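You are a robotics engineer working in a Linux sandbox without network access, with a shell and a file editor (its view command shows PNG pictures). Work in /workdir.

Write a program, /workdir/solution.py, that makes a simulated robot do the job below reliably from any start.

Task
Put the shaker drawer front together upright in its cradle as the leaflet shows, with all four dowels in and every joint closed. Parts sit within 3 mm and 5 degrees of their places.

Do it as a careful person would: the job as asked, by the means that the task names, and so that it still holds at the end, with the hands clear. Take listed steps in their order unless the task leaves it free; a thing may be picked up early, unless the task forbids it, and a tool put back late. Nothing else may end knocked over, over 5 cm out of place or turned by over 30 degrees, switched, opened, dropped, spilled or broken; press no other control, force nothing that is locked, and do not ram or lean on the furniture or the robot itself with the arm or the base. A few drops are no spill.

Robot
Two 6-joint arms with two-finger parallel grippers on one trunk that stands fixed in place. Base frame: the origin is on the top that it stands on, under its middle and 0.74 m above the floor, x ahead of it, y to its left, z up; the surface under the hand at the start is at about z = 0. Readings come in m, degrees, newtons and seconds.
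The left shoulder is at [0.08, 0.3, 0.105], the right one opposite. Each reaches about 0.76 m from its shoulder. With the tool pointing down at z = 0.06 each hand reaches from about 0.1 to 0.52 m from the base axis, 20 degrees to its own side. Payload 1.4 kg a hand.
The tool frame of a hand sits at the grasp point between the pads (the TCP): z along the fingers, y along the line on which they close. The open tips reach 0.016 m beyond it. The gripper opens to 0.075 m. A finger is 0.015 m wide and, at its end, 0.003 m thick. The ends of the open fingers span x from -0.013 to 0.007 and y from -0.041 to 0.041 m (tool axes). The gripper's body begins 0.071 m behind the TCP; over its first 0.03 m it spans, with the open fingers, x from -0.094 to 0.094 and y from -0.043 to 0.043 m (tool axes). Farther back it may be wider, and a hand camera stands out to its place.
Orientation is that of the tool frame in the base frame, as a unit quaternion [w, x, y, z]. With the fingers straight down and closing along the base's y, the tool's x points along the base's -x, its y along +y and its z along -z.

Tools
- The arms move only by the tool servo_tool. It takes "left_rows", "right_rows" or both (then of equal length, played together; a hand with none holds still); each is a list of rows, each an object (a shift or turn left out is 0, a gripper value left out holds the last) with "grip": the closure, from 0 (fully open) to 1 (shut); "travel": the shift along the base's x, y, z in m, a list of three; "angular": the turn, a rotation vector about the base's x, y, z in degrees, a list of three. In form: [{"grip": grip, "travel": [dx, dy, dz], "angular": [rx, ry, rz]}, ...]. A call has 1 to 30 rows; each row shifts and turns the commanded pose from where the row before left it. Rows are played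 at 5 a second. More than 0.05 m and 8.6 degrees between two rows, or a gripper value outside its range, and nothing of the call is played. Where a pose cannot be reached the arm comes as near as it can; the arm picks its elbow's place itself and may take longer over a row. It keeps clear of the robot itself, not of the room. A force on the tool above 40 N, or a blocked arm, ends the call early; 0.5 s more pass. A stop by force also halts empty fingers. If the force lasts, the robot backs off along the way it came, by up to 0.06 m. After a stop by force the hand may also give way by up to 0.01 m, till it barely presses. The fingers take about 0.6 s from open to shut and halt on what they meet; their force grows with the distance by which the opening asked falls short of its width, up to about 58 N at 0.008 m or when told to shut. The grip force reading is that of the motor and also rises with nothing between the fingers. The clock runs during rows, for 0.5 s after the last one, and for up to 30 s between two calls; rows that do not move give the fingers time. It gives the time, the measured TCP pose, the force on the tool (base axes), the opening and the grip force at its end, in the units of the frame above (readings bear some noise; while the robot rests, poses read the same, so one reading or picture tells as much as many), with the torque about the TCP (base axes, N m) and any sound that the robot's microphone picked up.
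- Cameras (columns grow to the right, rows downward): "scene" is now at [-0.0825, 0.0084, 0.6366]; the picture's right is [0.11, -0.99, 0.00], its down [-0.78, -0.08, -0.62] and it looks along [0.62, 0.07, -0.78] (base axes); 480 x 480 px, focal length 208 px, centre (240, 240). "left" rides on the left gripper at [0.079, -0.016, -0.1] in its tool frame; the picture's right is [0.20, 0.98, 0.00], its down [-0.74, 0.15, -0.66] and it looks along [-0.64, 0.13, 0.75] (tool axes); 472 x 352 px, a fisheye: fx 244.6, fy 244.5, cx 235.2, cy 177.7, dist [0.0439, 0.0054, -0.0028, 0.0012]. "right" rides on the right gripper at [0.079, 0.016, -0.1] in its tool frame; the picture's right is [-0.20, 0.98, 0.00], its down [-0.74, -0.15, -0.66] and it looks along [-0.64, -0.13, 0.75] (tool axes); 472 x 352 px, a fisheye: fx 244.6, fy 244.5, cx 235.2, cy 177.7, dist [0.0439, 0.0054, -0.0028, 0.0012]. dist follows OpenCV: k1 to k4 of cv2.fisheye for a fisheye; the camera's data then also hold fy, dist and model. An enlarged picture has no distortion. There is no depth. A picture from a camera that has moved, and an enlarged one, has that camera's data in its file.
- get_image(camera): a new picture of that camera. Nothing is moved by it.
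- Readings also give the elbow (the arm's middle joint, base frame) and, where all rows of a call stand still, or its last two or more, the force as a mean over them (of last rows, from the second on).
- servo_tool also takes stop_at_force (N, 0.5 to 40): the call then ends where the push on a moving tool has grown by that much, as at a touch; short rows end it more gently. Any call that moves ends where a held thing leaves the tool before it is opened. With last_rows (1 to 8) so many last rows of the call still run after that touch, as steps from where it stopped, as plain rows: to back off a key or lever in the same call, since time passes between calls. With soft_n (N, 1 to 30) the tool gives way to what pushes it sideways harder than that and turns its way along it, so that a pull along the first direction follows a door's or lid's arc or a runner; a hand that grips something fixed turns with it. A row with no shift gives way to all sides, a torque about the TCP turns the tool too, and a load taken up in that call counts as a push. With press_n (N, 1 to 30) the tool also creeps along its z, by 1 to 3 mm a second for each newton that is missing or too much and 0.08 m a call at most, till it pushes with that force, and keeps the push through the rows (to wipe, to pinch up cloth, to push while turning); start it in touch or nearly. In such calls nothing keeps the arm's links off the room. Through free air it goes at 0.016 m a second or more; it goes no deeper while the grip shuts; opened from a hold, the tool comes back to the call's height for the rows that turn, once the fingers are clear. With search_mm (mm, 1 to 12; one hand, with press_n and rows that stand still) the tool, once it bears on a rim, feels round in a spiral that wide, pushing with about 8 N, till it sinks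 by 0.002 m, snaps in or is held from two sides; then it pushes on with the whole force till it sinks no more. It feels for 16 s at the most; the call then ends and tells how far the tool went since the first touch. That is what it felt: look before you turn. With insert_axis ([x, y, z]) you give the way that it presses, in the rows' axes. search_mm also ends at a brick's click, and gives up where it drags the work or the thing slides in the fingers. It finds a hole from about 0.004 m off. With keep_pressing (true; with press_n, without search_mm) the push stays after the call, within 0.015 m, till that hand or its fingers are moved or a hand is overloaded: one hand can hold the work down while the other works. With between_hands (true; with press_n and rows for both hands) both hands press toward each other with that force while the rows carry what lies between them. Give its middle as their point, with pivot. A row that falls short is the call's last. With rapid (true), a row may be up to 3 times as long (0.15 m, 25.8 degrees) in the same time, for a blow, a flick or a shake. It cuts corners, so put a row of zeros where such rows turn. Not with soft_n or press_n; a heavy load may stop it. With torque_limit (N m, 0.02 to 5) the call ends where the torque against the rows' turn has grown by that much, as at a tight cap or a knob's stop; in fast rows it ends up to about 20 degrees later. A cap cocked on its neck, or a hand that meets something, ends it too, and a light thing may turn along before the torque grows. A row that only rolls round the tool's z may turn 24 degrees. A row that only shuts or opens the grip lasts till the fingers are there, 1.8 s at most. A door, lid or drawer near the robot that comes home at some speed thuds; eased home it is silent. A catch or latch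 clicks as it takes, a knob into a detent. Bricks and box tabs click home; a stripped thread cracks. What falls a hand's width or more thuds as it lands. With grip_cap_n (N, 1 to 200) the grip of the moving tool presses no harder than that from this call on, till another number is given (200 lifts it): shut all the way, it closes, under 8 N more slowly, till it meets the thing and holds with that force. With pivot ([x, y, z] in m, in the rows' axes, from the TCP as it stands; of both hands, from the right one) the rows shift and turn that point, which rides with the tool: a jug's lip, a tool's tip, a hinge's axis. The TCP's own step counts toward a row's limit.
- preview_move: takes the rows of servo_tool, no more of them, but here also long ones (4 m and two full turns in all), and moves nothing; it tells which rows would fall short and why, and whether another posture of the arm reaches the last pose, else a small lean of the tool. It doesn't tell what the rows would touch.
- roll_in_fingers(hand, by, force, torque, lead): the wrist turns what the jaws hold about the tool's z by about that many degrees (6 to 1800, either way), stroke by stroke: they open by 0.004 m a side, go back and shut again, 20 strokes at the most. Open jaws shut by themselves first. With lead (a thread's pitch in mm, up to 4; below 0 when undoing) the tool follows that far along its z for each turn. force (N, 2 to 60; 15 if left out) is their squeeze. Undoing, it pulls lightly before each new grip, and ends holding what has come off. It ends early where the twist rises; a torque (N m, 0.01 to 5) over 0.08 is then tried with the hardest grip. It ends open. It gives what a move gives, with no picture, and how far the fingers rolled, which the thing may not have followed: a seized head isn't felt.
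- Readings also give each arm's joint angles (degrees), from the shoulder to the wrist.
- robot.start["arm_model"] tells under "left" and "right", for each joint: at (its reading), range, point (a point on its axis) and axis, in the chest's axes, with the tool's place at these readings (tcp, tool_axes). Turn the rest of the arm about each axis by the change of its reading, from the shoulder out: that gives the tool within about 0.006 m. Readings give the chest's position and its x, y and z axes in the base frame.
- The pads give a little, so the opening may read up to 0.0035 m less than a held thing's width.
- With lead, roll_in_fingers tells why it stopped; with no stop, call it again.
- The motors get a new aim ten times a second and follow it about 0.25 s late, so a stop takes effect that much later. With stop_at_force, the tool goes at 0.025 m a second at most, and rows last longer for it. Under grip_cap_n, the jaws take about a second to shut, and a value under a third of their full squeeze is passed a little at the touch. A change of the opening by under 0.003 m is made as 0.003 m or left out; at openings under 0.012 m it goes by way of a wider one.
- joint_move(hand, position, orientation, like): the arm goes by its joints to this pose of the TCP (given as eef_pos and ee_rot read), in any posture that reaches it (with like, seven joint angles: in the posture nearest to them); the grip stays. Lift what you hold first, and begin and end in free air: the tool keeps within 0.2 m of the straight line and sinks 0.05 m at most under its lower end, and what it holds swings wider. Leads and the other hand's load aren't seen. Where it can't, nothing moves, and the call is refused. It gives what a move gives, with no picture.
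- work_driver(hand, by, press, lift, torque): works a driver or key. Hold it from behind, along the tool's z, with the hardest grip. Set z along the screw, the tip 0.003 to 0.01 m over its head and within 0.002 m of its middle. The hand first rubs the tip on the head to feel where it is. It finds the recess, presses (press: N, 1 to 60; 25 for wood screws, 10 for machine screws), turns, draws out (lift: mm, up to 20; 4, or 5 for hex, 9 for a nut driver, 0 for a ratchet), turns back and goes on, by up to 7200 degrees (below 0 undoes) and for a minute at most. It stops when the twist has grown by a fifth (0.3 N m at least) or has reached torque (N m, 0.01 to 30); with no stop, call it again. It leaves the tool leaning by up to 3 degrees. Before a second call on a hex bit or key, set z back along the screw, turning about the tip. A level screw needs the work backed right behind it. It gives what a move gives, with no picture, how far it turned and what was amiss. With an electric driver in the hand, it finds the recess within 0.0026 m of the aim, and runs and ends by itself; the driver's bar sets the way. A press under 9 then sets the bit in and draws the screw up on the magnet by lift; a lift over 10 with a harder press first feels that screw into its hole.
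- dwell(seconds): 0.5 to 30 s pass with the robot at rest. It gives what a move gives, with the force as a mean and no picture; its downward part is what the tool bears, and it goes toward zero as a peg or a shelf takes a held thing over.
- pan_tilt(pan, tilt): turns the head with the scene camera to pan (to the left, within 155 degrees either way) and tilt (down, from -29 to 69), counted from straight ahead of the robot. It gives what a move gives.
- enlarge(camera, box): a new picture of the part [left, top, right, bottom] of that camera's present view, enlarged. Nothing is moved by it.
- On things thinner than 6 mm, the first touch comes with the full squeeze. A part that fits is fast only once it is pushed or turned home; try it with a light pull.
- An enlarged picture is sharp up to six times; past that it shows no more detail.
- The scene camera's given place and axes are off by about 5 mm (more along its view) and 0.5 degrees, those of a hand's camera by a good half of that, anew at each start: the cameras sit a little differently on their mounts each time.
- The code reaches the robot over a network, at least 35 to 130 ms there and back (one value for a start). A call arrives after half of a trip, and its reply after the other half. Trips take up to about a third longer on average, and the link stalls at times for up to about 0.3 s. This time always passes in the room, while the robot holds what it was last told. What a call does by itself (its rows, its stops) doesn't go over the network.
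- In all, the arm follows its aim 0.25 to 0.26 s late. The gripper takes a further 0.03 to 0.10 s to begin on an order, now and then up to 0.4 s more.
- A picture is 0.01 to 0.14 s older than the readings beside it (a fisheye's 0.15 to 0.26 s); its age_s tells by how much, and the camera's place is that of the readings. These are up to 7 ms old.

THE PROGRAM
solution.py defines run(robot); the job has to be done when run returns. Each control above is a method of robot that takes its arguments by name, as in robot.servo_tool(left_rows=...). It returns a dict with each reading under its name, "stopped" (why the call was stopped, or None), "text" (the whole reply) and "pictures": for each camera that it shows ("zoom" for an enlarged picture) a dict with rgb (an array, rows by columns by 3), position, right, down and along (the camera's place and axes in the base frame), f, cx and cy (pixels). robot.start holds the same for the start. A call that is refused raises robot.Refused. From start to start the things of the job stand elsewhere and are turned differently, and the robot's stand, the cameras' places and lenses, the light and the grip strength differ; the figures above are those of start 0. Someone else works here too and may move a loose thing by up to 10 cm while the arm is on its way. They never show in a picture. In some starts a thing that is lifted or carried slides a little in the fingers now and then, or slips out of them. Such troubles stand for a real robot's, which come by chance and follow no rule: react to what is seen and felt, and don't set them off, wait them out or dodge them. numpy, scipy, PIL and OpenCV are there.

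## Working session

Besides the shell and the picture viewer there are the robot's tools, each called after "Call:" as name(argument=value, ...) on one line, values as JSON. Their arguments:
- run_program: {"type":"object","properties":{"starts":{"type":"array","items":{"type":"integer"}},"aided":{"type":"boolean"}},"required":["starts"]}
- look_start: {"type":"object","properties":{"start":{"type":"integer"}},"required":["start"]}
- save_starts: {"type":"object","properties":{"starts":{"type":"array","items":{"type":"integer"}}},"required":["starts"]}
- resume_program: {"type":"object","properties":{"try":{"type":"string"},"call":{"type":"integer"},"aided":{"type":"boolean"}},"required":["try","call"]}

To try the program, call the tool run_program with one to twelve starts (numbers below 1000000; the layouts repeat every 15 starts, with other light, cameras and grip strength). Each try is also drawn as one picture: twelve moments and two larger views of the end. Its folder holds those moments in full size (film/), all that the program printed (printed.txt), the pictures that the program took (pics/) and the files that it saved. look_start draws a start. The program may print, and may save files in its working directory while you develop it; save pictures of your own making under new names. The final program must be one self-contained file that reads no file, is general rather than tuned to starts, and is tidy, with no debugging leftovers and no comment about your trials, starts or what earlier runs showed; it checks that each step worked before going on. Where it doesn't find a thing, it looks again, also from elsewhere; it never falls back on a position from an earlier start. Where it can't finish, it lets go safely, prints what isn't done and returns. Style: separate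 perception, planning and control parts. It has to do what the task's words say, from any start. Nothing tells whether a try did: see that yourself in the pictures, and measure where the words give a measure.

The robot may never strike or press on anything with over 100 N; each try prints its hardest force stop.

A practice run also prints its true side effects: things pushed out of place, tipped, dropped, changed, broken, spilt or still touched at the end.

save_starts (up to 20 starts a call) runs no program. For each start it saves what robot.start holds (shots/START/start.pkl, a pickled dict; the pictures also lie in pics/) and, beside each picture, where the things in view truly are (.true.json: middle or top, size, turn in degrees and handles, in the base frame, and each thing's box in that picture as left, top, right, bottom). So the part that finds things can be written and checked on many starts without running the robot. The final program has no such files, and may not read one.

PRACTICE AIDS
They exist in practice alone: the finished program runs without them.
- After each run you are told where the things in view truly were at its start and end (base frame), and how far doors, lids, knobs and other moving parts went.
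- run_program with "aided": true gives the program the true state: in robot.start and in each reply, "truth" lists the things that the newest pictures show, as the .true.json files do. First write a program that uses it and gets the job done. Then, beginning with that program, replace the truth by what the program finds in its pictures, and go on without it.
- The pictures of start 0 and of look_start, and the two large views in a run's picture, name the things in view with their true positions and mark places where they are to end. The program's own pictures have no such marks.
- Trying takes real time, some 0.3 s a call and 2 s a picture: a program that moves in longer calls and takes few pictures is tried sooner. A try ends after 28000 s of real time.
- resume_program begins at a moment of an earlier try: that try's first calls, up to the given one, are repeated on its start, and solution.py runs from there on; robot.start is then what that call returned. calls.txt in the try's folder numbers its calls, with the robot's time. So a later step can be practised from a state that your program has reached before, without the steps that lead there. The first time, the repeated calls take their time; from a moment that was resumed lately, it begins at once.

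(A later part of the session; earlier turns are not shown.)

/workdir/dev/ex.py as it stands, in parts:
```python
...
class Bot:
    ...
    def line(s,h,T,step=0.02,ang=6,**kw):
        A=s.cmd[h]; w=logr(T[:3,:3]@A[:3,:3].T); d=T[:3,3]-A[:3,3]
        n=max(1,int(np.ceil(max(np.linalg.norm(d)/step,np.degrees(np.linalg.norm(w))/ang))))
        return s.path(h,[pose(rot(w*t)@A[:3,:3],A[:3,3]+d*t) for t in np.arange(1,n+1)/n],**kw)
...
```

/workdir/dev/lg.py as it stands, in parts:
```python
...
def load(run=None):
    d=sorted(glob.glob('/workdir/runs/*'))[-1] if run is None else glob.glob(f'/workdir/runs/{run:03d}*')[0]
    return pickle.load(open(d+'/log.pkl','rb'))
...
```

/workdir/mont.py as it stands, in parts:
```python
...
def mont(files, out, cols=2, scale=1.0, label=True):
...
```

```bash
cd /workdir; cat dev/ex.py; cat dev/cal1.py; cat dev/lg.py dev/viz.py mont.py
```

```text
"""exploration helpers"""
import numpy as np, pickle, time, math
from scipy.spatial.transform import Rotation as Rot
def rot(v): return Rot.from_rotvec(v).as_matrix()
def logr(R): return Rot.from_matrix(R).as_rotvec()
def pose(R=None,p=None):
    T=np.eye(4)
    if R is not None: T[:3,:3]=R
    if p is not None: T[:3,3]=p
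    return T
def inv(T): return pose(T[:3,:3].T,-T[:3,:3].T@T[:3,3])
def rx(a): return rot([a,0,0])
def ry(a): return rot([0,a,0])
def rz(a): return rot([0,0,a])
D=np.radians
class Kin:
    def __init__(s,model,chest):
        idx=[0,1,3,4,5,6]
        s.at=D(np.array(model['at'])[idx]); s.rng=D(np.array(model['range'])[idx])
        s.pt=np.array(model['point'])[idx]+chest; s.ax=np.array(model['axis'])[idx]; s.ax/=np.linalg.norm(s.ax,axis=1)[:,None]
        U,_,Vt=np.linalg.svd(np.array(model['tool_axes']).T)
        s.T0=pose(U@Vt,np.array(model['tcp'])+chest)
        s.base=s.pt[0][:2]; s.sg=np.sign(s.ax[0][2]); s.zs=s.pt[1][2]
    def frames(s,q):
        T=np.eye(4); out=[]
        for i in range(6):
            R=rot(s.ax[i]*(q[i]-s.at[i])); T=T@pose(R,s.pt[i]-R@s.pt[i]); out.append(T)
        return out
    def fk(s,q): return s.frames(q)[-1]@s.T0
    def jac(s,q):
        F=s.frames(q); T=F[-1]@s.T0; J=np.zeros((6,6))
        for i in range(6):
            a=F[i][:3,:3]@s.ax[i]; p=F[i][:3,:3]@s.pt[i]+F[i][:3,3]
            J[:3,i]=np.cross(a,T[:3,3]-p); J[3:,i]=a
        return J
    def ik(s,T):
        R=T[:3,:3]; W=T[:3,3]-0.044*R[:,0]-0.1663*R[:,2]
        dx,dy=W[0]-s.base[0],W[1]-s.base[1]; a=math.atan2(dy,dx); r=math.hypot(dx,dy)-0.02
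        L=rz(-a)@R; z=L[:,2]
        ph=math.atan2(z[0],z[2])%(2*np.pi); b=math.asin(np.clip(z[1],-1,1))
        M=(ry(ph)@rx(-b)).T@L; c=math.atan2(M[1,0],M[0,0])
        u=r-0.074*math.sin(ph); v=W[2]-s.zs-0.074*math.cos(ph); L1,L2=0.264,0.25224
        ce=(u*u+v*v-L1*L1-L2*L2)/(2*L1*L2)
        if abs(ce)>1: return None
        e=math.acos(ce); q2=math.atan2(u,v)-math.atan2(L2*math.sin(e),L1+L2*math.cos(e)); q3=e+D(13.76)
        return np.array([a*s.sg,q2,q3,ph-q2-q3,np.pi/2-b*s.sg,c*s.sg])
    def margin(s,q):
        if q is None: return -99
        return np.degrees(min((q-s.rng[:,0]).min(),(s.rng[:,1]-q).min()))
def read_pose(r,h):
    w,x,y,z=r[h+'_ee_rot']; return pose(Rot.from_quat([x,y,z,w]).as_matrix(),r[h+'_eef_pos'])
def read_q(r,h): return D(np.array(r[h+'_joint angles'])[[0,1,3,4,5,6]])
def cam_pose(p): return pose(np.array([p['right'],p['down'],p['along']]).T,p['position'])
def project(p,X):
    T=cam_pose(p); c=(np.atleast_2d(X)-T[:3,3])@T[:3,:3]
    if p.get('model')=='fisheye':
        r=np.hypot(c[:,0],c[:,1]); th=np.arctan2(r,c[:,2]); k=p['dist']
        td=th*(1+k[0]*th**2+k[1]*th**4+k[2]*th**6+k[3]*th**8)
        return np.c_[p['cx']+p['f']*td*c[:,0]/r,p['cy']+p['fy']*td*c[:,1]/r]
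    return np.c_[p['cx']+p['f']*c[:,0]/c[:,2],p['cy']+p['f']*c[:,1]/c[:,2]]
class Bot:
    def __init__(s,robot):
        s.r=robot; s.last=robot.start; s.log=[]
        m=robot.start.get('arm_model') or pickle.load(open('/workdir/shots/1/start.pkl','rb'))['arm_model']
        s.kin={h:Kin(m[h],np.array([0,0,0.105])) for h in('left','right')}
        s.cmd={h:read_pose(s.last,h) for h in s.kin}
        s.base={h:pickle.load(open('/workdir/shots/1/start.pkl','rb'))['pictures'][h] for h in s.kin}
        st=pickle.load(open('/workdir/shots/1/start.pkl','rb'))
        s.tc={h:inv(read_pose(st,h))@cam_pose(st['pictures'][h]) for h in s.kin}
    def call(s,name,tag='',**kw):
        r=getattr(s.r,name)(**kw)
        if 'clock' in r: s.last=r
        s.log.append((name,tag,kw,r,{k:v for k,v in s.last.items() if k!='pictures'},{h:T.copy() for h,T in s.cmd.items()}))
        if r.get('stopped'): print('STOP',name,tag,r['stopped'])
        return r
    def save(s): pickle.dump(s.log,open('log.pkl','wb'))
    def T(s,h): return read_pose(s.last,h)
    def path(s,h,Ts,grip=None,tag='',**kw):
        rows=[]; P=s.cmd[h]
        for T in Ts:
            rows.append({'travel':(T[:3,3]-P[:3,3]).tolist(),'angular':np.degrees(logr(T[:3,:3]@P[:3,:3].T)).tolist()}); P=T
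            if grip is not None: rows[-1]['grip']=grip
        for i in range(0,len(rows),30):
            s.cmd[h]=Ts[min(i+29,len(rows)-1)]
            r=s.call('servo_tool',tag,**{h+'_rows':rows[i:i+30]},**kw)
            if r['stopped']: s.cmd[h]=s.T(h); break
        return r
    def line(s,h,T,step=0.02,ang=6,**kw):
        A=s.cmd[h]; w=logr(T[:3,:3]@A[:3,:3].T); d=T[:3,3]-A[:3,3]
        n=max(1,int(np.ceil(max(np.linalg.norm(d)/step,np.degrees(np.linalg.norm(w))/ang))))
        return s.path(h,[pose(rot(w*t)@A[:3,:3],A[:3,3]+d*t) for t in np.arange(1,n+1)/n],**kw)
    def joint(s,h,T,**kw):
        k=s.kin[h]; qa=k.ik(s.cmd[h]); qb=k.ik(T); n=2
        while True:
            Ts=[k.fk(qa+(qb-qa)*t) for t in np.arange(0,n+1)/n]
            if all(np.linalg.norm(a[:3,3]-b[:3,3])<0.035 and np.linalg.norm(logr(a[:3,:3].T@b[:3,:3]))<D(7.5) for a,b in zip(Ts,Ts[1:])): break
            n+=1
        return s.path(h,Ts[1:-1]+[T],**kw)
    def grip(s,h,g,**kw): return s.call('servo_tool','grip',**{h+'_rows':[{'grip':g}]},**kw)
    def zoom(s,cam,X,half,tag=''):
        if cam=='scene': p=s.scene
        else:
            p=dict(s.base[cam]); T=s.T(cam)@s.tc[cam]; p.update(position=T[:3,3],right=T[:3,0],down=T[:3,1],along=T[:3,2])
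        u,v=project(p,X)[0]; H,W=p['rgb'].shape[:2]
        u=np.clip(u,half,W-half); v=np.clip(v,half,H-half)
        return s.call('enlarge',tag,camera=cam,box=[int(u-half),int(v-half),int(u+half),int(v+half)])
def tool(p,yaw,pitch=0,roll=0):
    """yaw: direction (deg) of tool -x (where the camera looks); pitch: fingers lean that way"""
    return pose(rz(D(yaw))@ry(np.pi-D(pitch))@rx(D(roll)),p)
def view_pose(b,h,X,yaw,elev,dist,row=90):
    """tool pose whose camera sees X from direction yaw, looking down by elev, at picture row"""
    X=np.array(X); d=rz(D(yaw))@np.array([np.cos(D(elev)),0,-np.sin(D(elev))])
    a=(177.7-row)/244.6; ray=b.tc[h][:3,:3]@np.array([0,-np.sin(a),np.cos(a)])
    off=np.degrees(np.arctan2(-ray[0],ray[2]))
    T=tool([0,0,0],yaw,90-elev-off); ray=T[:3,:3]@ray
    T[:3,3]=X-ray*dist-T[:3,:3]@b.tc[h][:3,3]
    return T
import sys; sys.path[:0]=['/workdir/dev','/workdir/src','/workdir']
import pickle, shapes0 as S
from c_edges import *
from viz import draw
from mont import mont
def solve(outs,free,tol,iters=3):
    idx={id(f):i for i,(f,_,_) in enumerate(free)}; n=6*len(free)
    for _ in range(iters):
        H=np.zeros((n,n)); g=np.zeros(n)
        for i,(f,T0,sig) in enumerate(free):
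            W=np.diag(1/np.array(sig)**2); H[6*i:6*i+6,6*i:6*i+6]+=W; g[6*i:6*i+6]+=W@step_between(f.T,T0)
        for o in outs:
            if not len(o.points): continue
            r=o.misses(); w=o.weight/(1+(r/tol)**2)**2/max(tol,1.0)**2
            J=np.zeros((len(r),n))
            for f,s in zip((o.picture.frame,o.body.frame),o.slopes()):
                if id(f) in idx: J[:,6*idx[id(f)]:6*idx[id(f)]+6]+=s
            H+=J.T@(J*w[:,None]); g-=J.T@(w*r)
        d=np.linalg.solve(H,g)
        for i,(f,_,_) in enumerate(free): f.T=nudged(f.T,d[6*i:6*i+6])
def fit(pairs,scene,free,reaches=(14,8,5,3,2)):
    for r in reaches:
        outs=[Outline(p,b,scene) for p,b in pairs]
        for o in outs: o.match(r)
        solve(outs,free,max(r/2.5,0.7))
    return outs
def sweep(pic,bodies,scene,R=36):
    outs=[Outline(pic,b,scene) for b in bodies]; P=[];N=[];C=[]
    for o in outs:
        if len(o.points):
            p,n=o.in_picture(); k=np.linalg.norm(o.contrast,axis=1)>0.1; P.append(p[k]);N.append(n[k]);C.append(o.contrast[k])
    P,N,C=map(np.vstack,(P,N,C)); g=np.arange(-R,R+1,2.); sh=np.stack(np.meshgrid(g,g),-1).reshape(-1,2)
    at=P[:,None]+sh
    d=tint_of(pic.colours(at+3*N[:,None],2.0))-tint_of(pic.colours(at-3*N[:,None],2.0))
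    a=np.clip((d*C[:,None]).sum(2)/(C**2).sum(1)[:,None],-0.7,0.7)*pic.contains(at)
    b=sh[a.sum(0).argmax()]
    r0,r1=pic.rays(np.array([P.mean(0),P.mean(0)+b]))
    pic.frame.T=pose(rotation(np.cross(r1,r0))@pic.frame.T[:3,:3],pic.frame.T[:3,3])
    return b
L=pickle.load(open('/workdir/runs/006_start1/log.pkl','rb'))
B={}
def add(n,sh,T): B[n]=Body(n,sh,Frame(T))
add('cradle',S.cradle(),flat_pose(.377,.061,-90*DEG))
add('rail',S.rail(),flat_pose(.291,.389,-89*DEG,.025)); add('top',S.rail(),flat_pose(.168,-.18,-90*DEG,.025)@turn(x=np.pi))
add('sh',S.holder(125,35,19),flat_pose(.531,.448,-61*DEG)); add('dh',S.holder(80,30,19),flat_pose(.303,-.313,-90*DEG)); add('ph',S.holder(80,65,25),flat_pose(.514,-.278,-92*DEG))
add('sA',S.stile(),flat_pose(.489,.522,-61*DEG,.064)); add('sB',S.stile(),flat_pose(.572,.374,119*DEG,.064)); add('m',S.muntin(),flat_pose(.531,.448,-61*DEG,.064))
add('p1',S.panel(),flat_pose(.472,-.277,-92*DEG,.06)); add('p2',S.panel(),flat_pose(.556,-.28,-92*DEG,.06))
for i,y in enumerate((-.253,-.293,-.333,-.373)): add(f'd{i}',S.dowel(),flat_pose(.303,y,0,.025))
scene=list(B.values())
if __name__=='__main__':
    import time
    cam=Frame(Picture(L[5][3]['pictures']['zoom']).given)
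    sp=[Picture(L[i][3]['pictures']['zoom'],cam) for i in range(5,14)]
    t=time.time()
    outs=fit([(p,b) for p in sp for b in scene],scene,[(cam,cam.T,[.005]*3+[.01]*3)]+[(b.frame,b.T,[.003,.003,1e-5,1e-4,1e-4,.02] if n in('cradle','rail','top','sh','dh','ph') else [.002,.002,.001,.02,.02,.02]) for n,b in B.items()],(20,12,8,5,3,2))
    print(time.time()-t,step_between(sp[0].given,cam.T))
    for n,b in B.items(): print(n,(b.T[:3,3]*1000).round(1),round(heading(b.T)/DEG,2),round(lean(b.T)/DEG,2))
    mont([draw(p,outs,1.25) for p in sp],'/workdir/view/a.png',3)
    pickle.dump(({n:b.T for n,b in B.items()},cam.T),open('/workdir/dev/cal1.pkl','wb'))
import sys,glob,pickle,cv2; sys.path[:0]=['/workdir','/workdir/dev']
from mont import mont
def load(run=None):
    d=sorted(glob.glob('/workdir/runs/*'))[-1] if run is None else glob.glob(f'/workdir/runs/{run:03d}*')[0]
    return pickle.load(open(d+'/log.pkl','rb'))
def ims(L,f): 
    o=[]
    for i,l in enumerate(L):
        if f(l):
            for c,p in l[3]['pictures'].items():
                im=p['rgb'][:,:,::-1].copy(); cv2.putText(im,f'{i} {l[1]}',(3,14),0,0.5,(0,255,255),1); o.append(im)
    return o
import cv2, numpy as np
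def draw(pic,outs,scale=2,tag=''):
    im=cv2.resize(pic.rgb[:,:,::-1],None,fx=scale,fy=scale,interpolation=cv2.INTER_CUBIC)
    for o in outs:
        if o.picture is not pic or not len(o.points): continue
        px,_=o.in_picture()
        if hasattr(o,'weight'): m=np.abs(o.misses()); w=o.weight
        else: m=np.zeros(len(px)); w=m
        for p,a,b in zip(px,m,w):
            c=(255,0,255) if b==0 else ((0,255,0) if a<0.7 else (0,0,255))
            cv2.circle(im,tuple((( p*scale-.5)*16).astype(int)),22,c,-1,cv2.LINE_AA,4)
    cv2.putText(im,tag,(3,16),0,0.55,(0,255,255),1)
    return im
import sys, cv2, numpy as np
def mont(files, out, cols=2, scale=1.0, label=True):
    ims=[cv2.imread(f) if isinstance(f,str) else f for f in files]
    h=max(i.shape[0] for i in ims); w=max(i.shape[1] for i in ims)
    rows=(len(ims)+cols-1)//cols
    H,W=int(h*scale),int(w*scale)
    M=np.zeros((rows*H,cols*W,3),np.uint8)
    for k,i in enumerate(ims):
        j=cv2.resize(i,(int(i.shape[1]*scale),int(i.shape[0]*scale)),interpolation=cv2.INTER_CUBIC if scale>1 else cv2.INTER_AREA)
        if label and isinstance(files[k],str): cv2.putText(j,files[k].split('/')[-1][:-4],(3,14),0,0.45,(0,255,255),1)
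        M[(k//cols)*H:(k//cols)*H+j.shape[0],(k%cols)*W:(k%cols)*W+j.shape[1]]=j
    cv2.imwrite(out,M)
if __name__=='__main__':
    mont(sys.argv[4:],sys.argv[1],int(sys.argv[2]),float(sys.argv[3]))
```

View /workdir/start0/pics/000_scene.png

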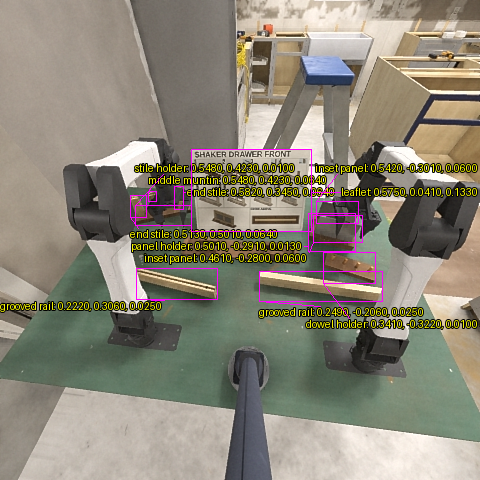

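View /workdir/view/a.png

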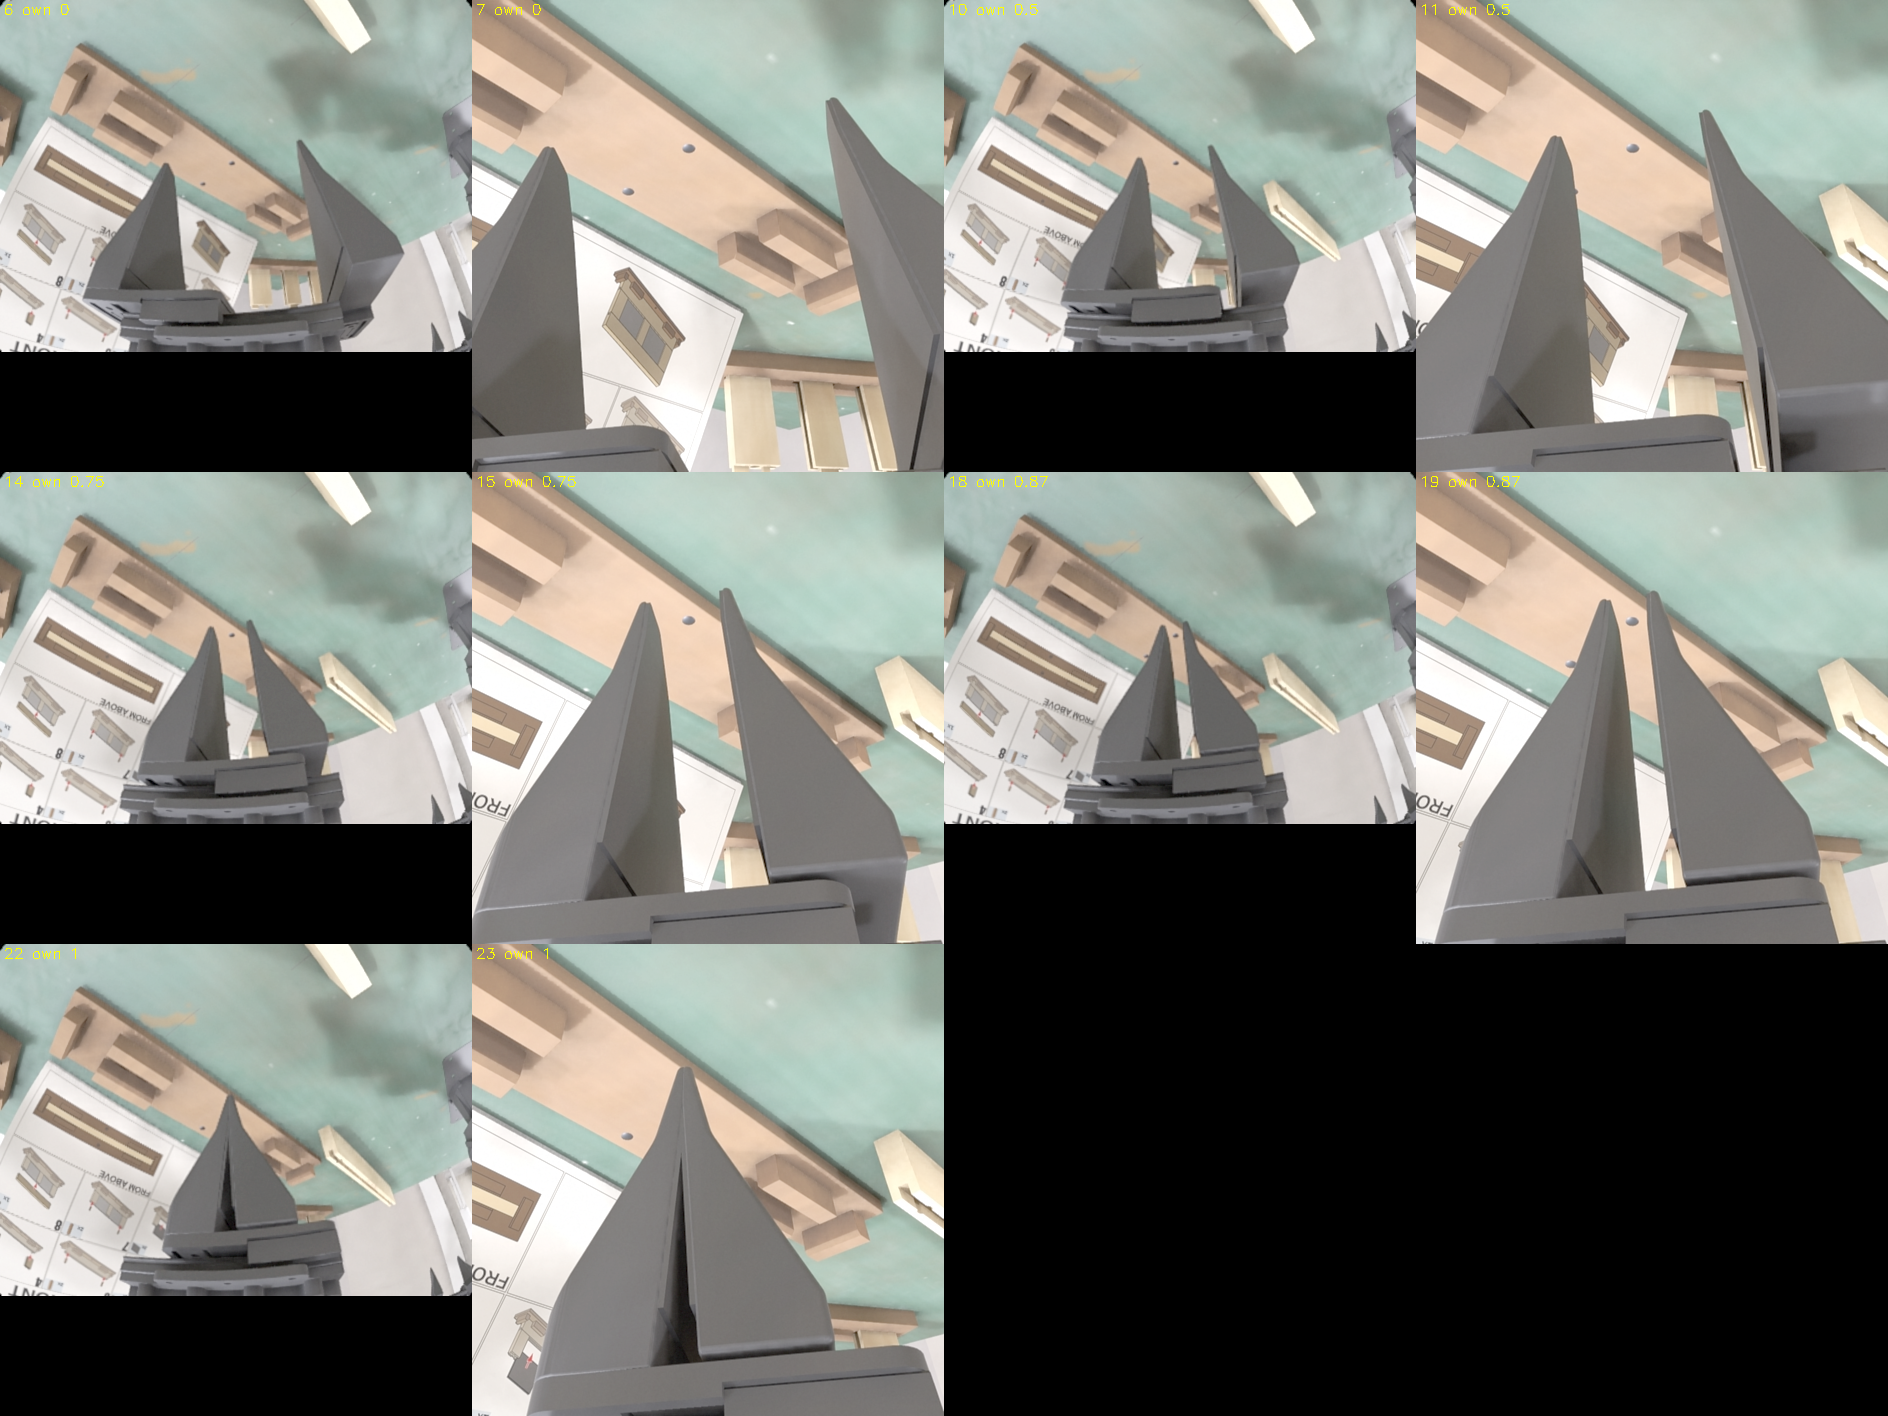

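View /workdir/view/b.png

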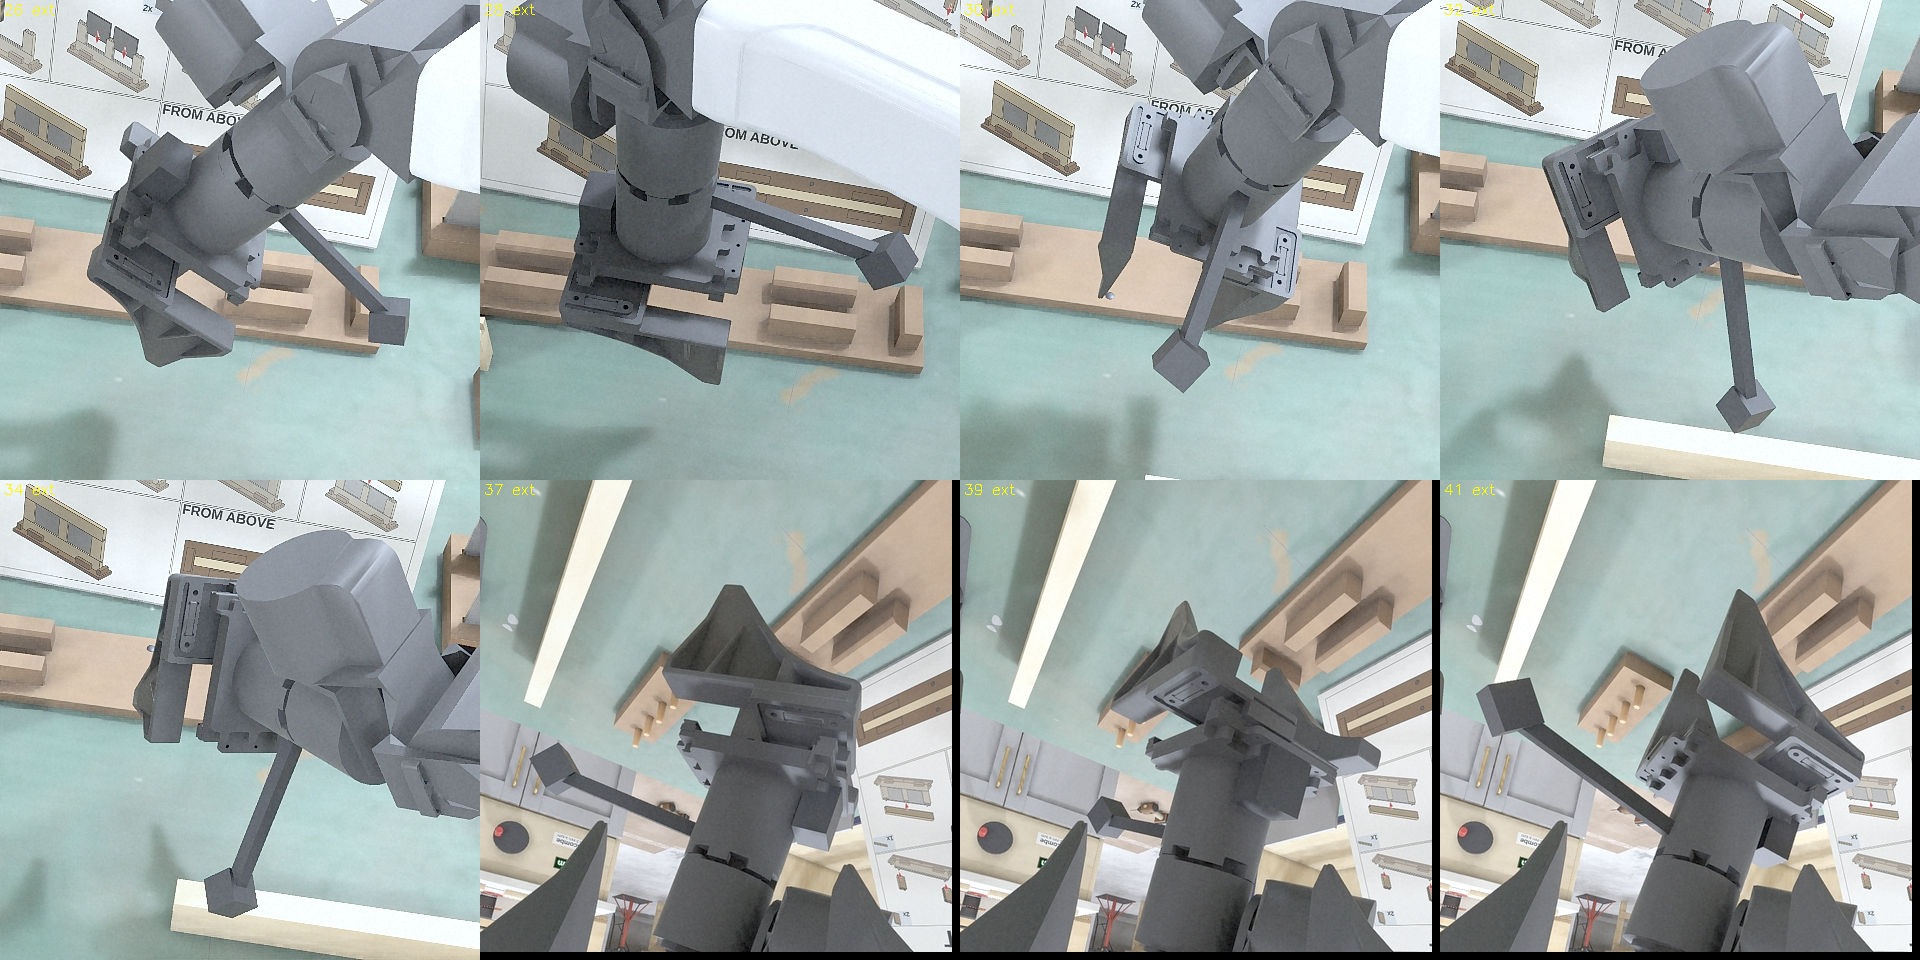

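```bash
cd /workdir; cat solution.py; cat dev/cal4.py; cat shots/1/pics/*scene*.true.json | head -c 5000; ls runs/007_start1 runs/007_start1/film; cat runs/007_start1/calls.txt | head -60
```

```text
import sys; sys.path.insert(0,'/workdir/dev')
from ex import *
def run(robot):
    b=Bot(robot)
    try: go(b)
    finally: b.save()
def go(b):
    b.scene=b.last['pictures']['scene']
    for h,sg in(('left',1),('right',-1)):
        T=b.cmd[h]; b.line(h,pose(ry(D(-12))@T[:3,:3],T[:3,3]+[0,0,0.04]))
    b.joint('left',tool([0.2,0.62,0.25],66,35))
    b.joint('right',tool([0.27,-0.02,0.14],60,10))
    for g in (0,0.5,0.75,0.87,1):
        r=b.grip('right',g); r=b.call('dwell',seconds=0.5); print(g,r['right_grip_width'],r['right_gripper_force'])
        b.call('get_image',f'own {g}',camera='right')
        b.call('enlarge',f'own {g}',camera='right',box=[140,100,340,300])
    b.grip('right',0)
    for yaw,pitch,roll in((90,35,0),(90,0,0),(0,10,-20),(45,50,0),(0,50,-30)):
        T=tool([0.27,0.02,0.14],yaw,pitch,roll); print(b.kin['right'].margin(b.kin['right'].ik(T)))
        b.joint('right',T); b.zoom('scene',T[:3,3]-T[:3,2]*0.07,60,'ext')
    T=tool([0.27,-0.03,0.14],50,10); b.joint('right',T)
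    for yaw,el in((-40,15),(-70,10),(-100,10)):
        X=T[:3,3]-T[:3,2]*0.06
        V=view_pose(b,'left',X,yaw,el+20,0.3); m=b.kin['left'].margin(b.kin['left'].ik(V)); print(V[:3,3],m)
        if m>1: b.joint('left',V); b.zoom('left',X,100,'ext')
    for yaw in (90,10):
        T=tool([0.27,-0.03,0.14],yaw,10); b.joint('right',T); b.zoom('left',X,100,'ext')
from cal1 import *
import ex
from scipy.optimize import least_squares
V,camT,Ts=pickle.load(open('cal3.pkl','rb'))
st=pickle.load(open('/workdir/shots/1/start.pkl','rb'))
np.set_printoptions(linewidth=200,suppress=True,precision=2)
for h in HANDS:
    k=ex.Kin(st['arm_model'][h],np.array([0,0,.105]))
    I=[i for i in V if L[i][2]['camera']==h]
    G={i:Picture(L[i][3]['pictures'][h]).given for i in I}
    tcs=np.array([step_between(np.eye(4),inverse(ex.read_pose(L[i][4],h))@G[i]) for i in I]); tc=nudged(np.eye(4),tcs.mean(0)); print(tc.round(5).tolist(),tcs.std(0)*1000)
    rows=[];E=[];Q=[];dirs=[]
    for i in I:
        T=G[i]@inverse(tc); q=k.ik(T); J=k.jac(q); Tt=V[i]@inverse(tc)
        e=np.r_[Tt[:3,3]-T[:3,3],rotation_vector(Tt[:3,:3]@T[:3,:3].T)]
        Rm=np.zeros((6,6)); Rm[:3,:3]=Rm[3:,3:]=T[:3,:3]
        # gravity levers
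        F=k.frames(q); pts=[transform(F[j],k.pt[j]) for j in range(6)]; ax=[F[j][:3,:3]@k.ax[j] for j in range(6)]
        ms=[(1,1.3,(pts[1]+pts[2])/2),(2,1.0,(pts[2]+pts[3])/2),(3,.45,pts[3]),(4,.4,pts[4]),(5,.9,transform(T,[-.03,0,-.09]))]
        tau=np.array([sum(ax[j]@np.cross(p-pts[j],[0,0,-9.81*m]) for l,m,p in ms if l>=j) for j in range(6)])
        rows.append((J,Rm,tau)); E.append(e); Q.append(np.linalg.solve(J,e)/DEG); dirs.append(np.sign(q-ex.read_q(L[i-2][4],h)))
        print(i,(q/DEG).round(0),Q[-1],tau,dirs[-1])
    W=np.array([1000]*3+[200]*3)
    for name,f in (('off',lambda J,R,t,d:np.c_[J,R]),('off+grav',lambda J,R,t,d:np.c_[J,R,J*t]),('+dir',lambda J,R,t,d:np.c_[J,R,J*t,J*d]),('+sign',lambda J,R,t,d:np.c_[J,R,J*t,J*d,J*np.tanh(t/.1)])):
        A=np.vstack([f(*r,d)*W[:,None] for r,d in zip(rows,dirs)]); b=np.concatenate([e*W for e in E])
        x=np.linalg.solve(A.T@A+np.eye(A.shape[1])*100,A.T@b); res=(b-A@x).reshape(-1,6)
        print(name,res.std(0)[:3],res.std(0)[3:]/200/DEG,'\n  off',x[:6]/DEG,x[6:9]*1000,x[9:12]/DEG,x[12:]/DEG)
{"time_s": 0.0, "things": [{"name": "grooved rail", "centre": [0.291, 0.389, 0.025], "size": [0.38, 0.019, 0.05], "yaw": -89.0, "tilt": 0, "foot_top_z": [0.0, 0.05], "box": [104, 215, 204, 241]}, {"name": "grooved rail", "centre": [0.168, -0.18, 0.025], "size": [0.38, 0.019, 0.05], "yaw": -90.0, "tilt": 180, "foot_top_z": [0.0, 0.05], "box": [255, 273, 385, 303]}, {"name": "middle muntin", "centre": [0.531, 0.448, 0.064], "size": [0.04, 0.019, 0.106], "yaw": -61.0, "tilt": 0, "foot_top_z": [0.011, 0.117], "box": [142, 155, 161, 179]}, {"name": "end stile", "centre": [0.489, 0.522, 0.064], "size": [0.05, 0.019, 0.106], "yaw": -61.0, "tilt": 0, "foot_top_z": [0.011, 0.117], "box": [119, 160, 136, 185]}, {"name": "inset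 panel", "centre": [0.472, -0.277, 0.06], "size": [0.137, 0.006, 0.106], "yaw": -92.0, "tilt": 0, "foot_top_z": [0.007, 0.114], "box": [328, 189, 382, 215]}, {"name": "wooden dowel", "centre": [0.303, -0.253, 0.025], "size": [0.01, 0.01, 0.038], "yaw": 0.0, "tilt": 0, "foot_top_z": [0.006, 0.044]}, {"name": "wooden dowel", "centre": [0.303, -0.333, 0.025], "size": [0.01, 0.01, 0.038], "yaw": 0.0, "tilt": 0, "foot_top_z": [0.006, 0.044]}, {"name": "end stile", "centre": [0.572, 0.374, 0.064], "size": [0.05, 0.019, 0.106], "yaw": 119.0, "tilt": 0, "foot_top_z": [0.011, 0.117], "box": [165, 149, 184, 175]}, {"name": "inset panel", "centre": [0.556, -0.28, 0.06], "size": [0.137, 0.006, 0.106], "yaw": -92.0, "tilt": 0, "foot_top_z": [0.007, 0.114], "box": [328, 172, 370, 194]}, {"name": "wooden dowel", "centre": [0.303, -0.293, 0.025], "size": [0.01, 0.01, 0.038], "yaw": 0.0, "tilt": 0, "foot_top_z": [0.006, 0.044]}, {"name": "wooden dowel", "centre": [0.303, -0.373, 0.025], "size": [0.01, 0.01, 0.038], "yaw": 0.0, "tilt": 0, "foot_top_z": [0.006, 0.044]}, {"name": "dowel holder", "centre": [0.303, -0.313, 0.01], "size": [0.16, 0.06, 0.019], "yaw": -90.0, "tilt": 0, "foot_top_z": [0.0, 0.019], "box": [335, 244, 393, 271]}, {"name": "panel holder", "centre": [0.514, -0.278, 0.013], "size": [0.16, 0.13, 0.025], "yaw": -92.0, "tilt": 0, "foot_top_z": [0.0, 0.025], "box": [322, 186, 373, 224]}, {"name": "stile holder", "centre": [0.531, 0.448, 0.01], "size": [0.25, 0.07, 0.019], "yaw": -61.0, "tilt": 0, "foot_top_z": [0.0, 0.019], "box": [123, 164, 190, 192]}, {"name": "leaflet", "centre": [0.562, 0.047, 0.133], "size": [0.42, 0.193, 0.265], "yaw": -94.0, "tilt": 0, "foot_top_z": [0.0, 0.265], "box": [199, 102, 339, 215]}]}runs/007_start1:
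calls.txt
film
film.png
log.pkl
pics
printed.txt
solution.py

runs/007_start1/film:
00_0s.png
01_7s.png
02_7s.png
03_13s.png
04_18s.png
05_18s.png
06_25s.png
07_25s.png
08_31s.png
09_38s.png
10_38s.png
11_41s.png
1 1.2 s servo_tool
2 2.3 s servo_tool
3 4.9 s servo_tool
4 7.4 s servo_tool
5 8.2 s servo_tool
6 9.2 s dwell
7 9.3 s get_image
8 9.3 s enlarge
9 10.3 s servo_tool
10 11.3 s dwell
11 11.4 s get_image
12 11.4 s enlarge
13 12.4 s servo_tool
14 13.4 s dwell
15 13.5 s get_image
16 13.5 s enlarge
17 14.3 s servo_tool
18 15.3 s dwell
19 15.4 s get_image
20 15.4 s enlarge
21 16.2 s servo_tool
22 17.2 s dwell
23 17.3 s get_image
24 17.3 s enlarge
25 18.5 s servo_tool
26 20.2 s servo_tool
27 20.3 s enlarge
28 21.9 s servo_tool
29 21.9 s enlarge
30 25.1 s servo_tool
31 25.1 s enlarge
32 27.3 s servo_tool
33 27.3 s enlarge
34 28.9 s servo_tool
35 28.9 s enlarge
36 31.4 s servo_tool
37 36.2 s servo_tool
38 36.2 s enlarge
39 38.0 s servo_tool
40 38.0 s enlarge
41 40.8 s servo_tool
42 40.8 s enlarge
```

```bash
cd /workdir/dev; cat > t.py <<'E'
from lg import *
import numpy as np
L=load(7)
o=[]
for i in (7,11,15,23):
    p=L[i][3]['pictures']['zoom']; im=p['rgb'][:,:,::-1].astype(np.float32)
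    im=np.clip((im/255)**0.7*255,0,255).astype(np.uint8)
    im=cv2.resize(im,None,fx=2,fy=2,interpolation=cv2.INTER_CUBIC)
    for k in range(0,472,50):
        cv2.line(im,(2*k,0),(2*k,8),(0,0,255),1); cv2.putText(im,str(k),(2*k+2,18),0,0.4,(0,0,255),1)
        cv2.line(im,(0,2*k),(8,2*k),(0,0,255),1); cv2.putText(im,str(k),(10,2*k+4),0,0.4,(0,0,255),1)
    o.append(im); print(i,{k:v for k,v in p.items() if k!='rgb'},L[i][4]['right_grip_width'])
mont(o,'/workdir/view/a.png',2)
E
python t.py
```

```text
7 {'position': array([ 0.2094, -0.096 ,  0.2268]), 'right': array([-0.7439,  0.6672,  0.0374]), 'down': array([0.4441, 0.4516, 0.7739]), 'along': array([ 0.4994,  0.5923, -0.6322]), 'f': 506.8, 'cx': 223.1, 'cy': 178.4, 'age_s': 0.198} 0.075
11 {'position': array([ 0.2093, -0.0957,  0.2263]), 'right': array([-0.7439,  0.6672,  0.0375]), 'down': array([0.4435, 0.4508, 0.7746]), 'along': array([ 0.5   ,  0.5929, -0.6312]), 'f': 506.8, 'cx': 223.1, 'cy': 178.4, 'age_s': 0.204} 0.038
15 {'position': array([ 0.2094, -0.0958,  0.2263]), 'right': array([-0.7435,  0.6677,  0.0375]), 'down': array([0.4438, 0.4507, 0.7746]), 'along': array([ 0.5002,  0.5925, -0.6313]), 'f': 506.8, 'cx': 223.1, 'cy': 178.4, 'age_s': 0.221} 0.019
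23 {'position': array([ 0.2097, -0.0962,  0.2258]), 'right': array([-0.7475,  0.6633,  0.0367]), 'down': array([0.4411, 0.4542, 0.7741]), 'along': array([ 0.4967,  0.5948, -0.632 ]), 'f': 506.8, 'cx': 223.1, 'cy': 178.4, 'age_s': 0.199} 0.0
```

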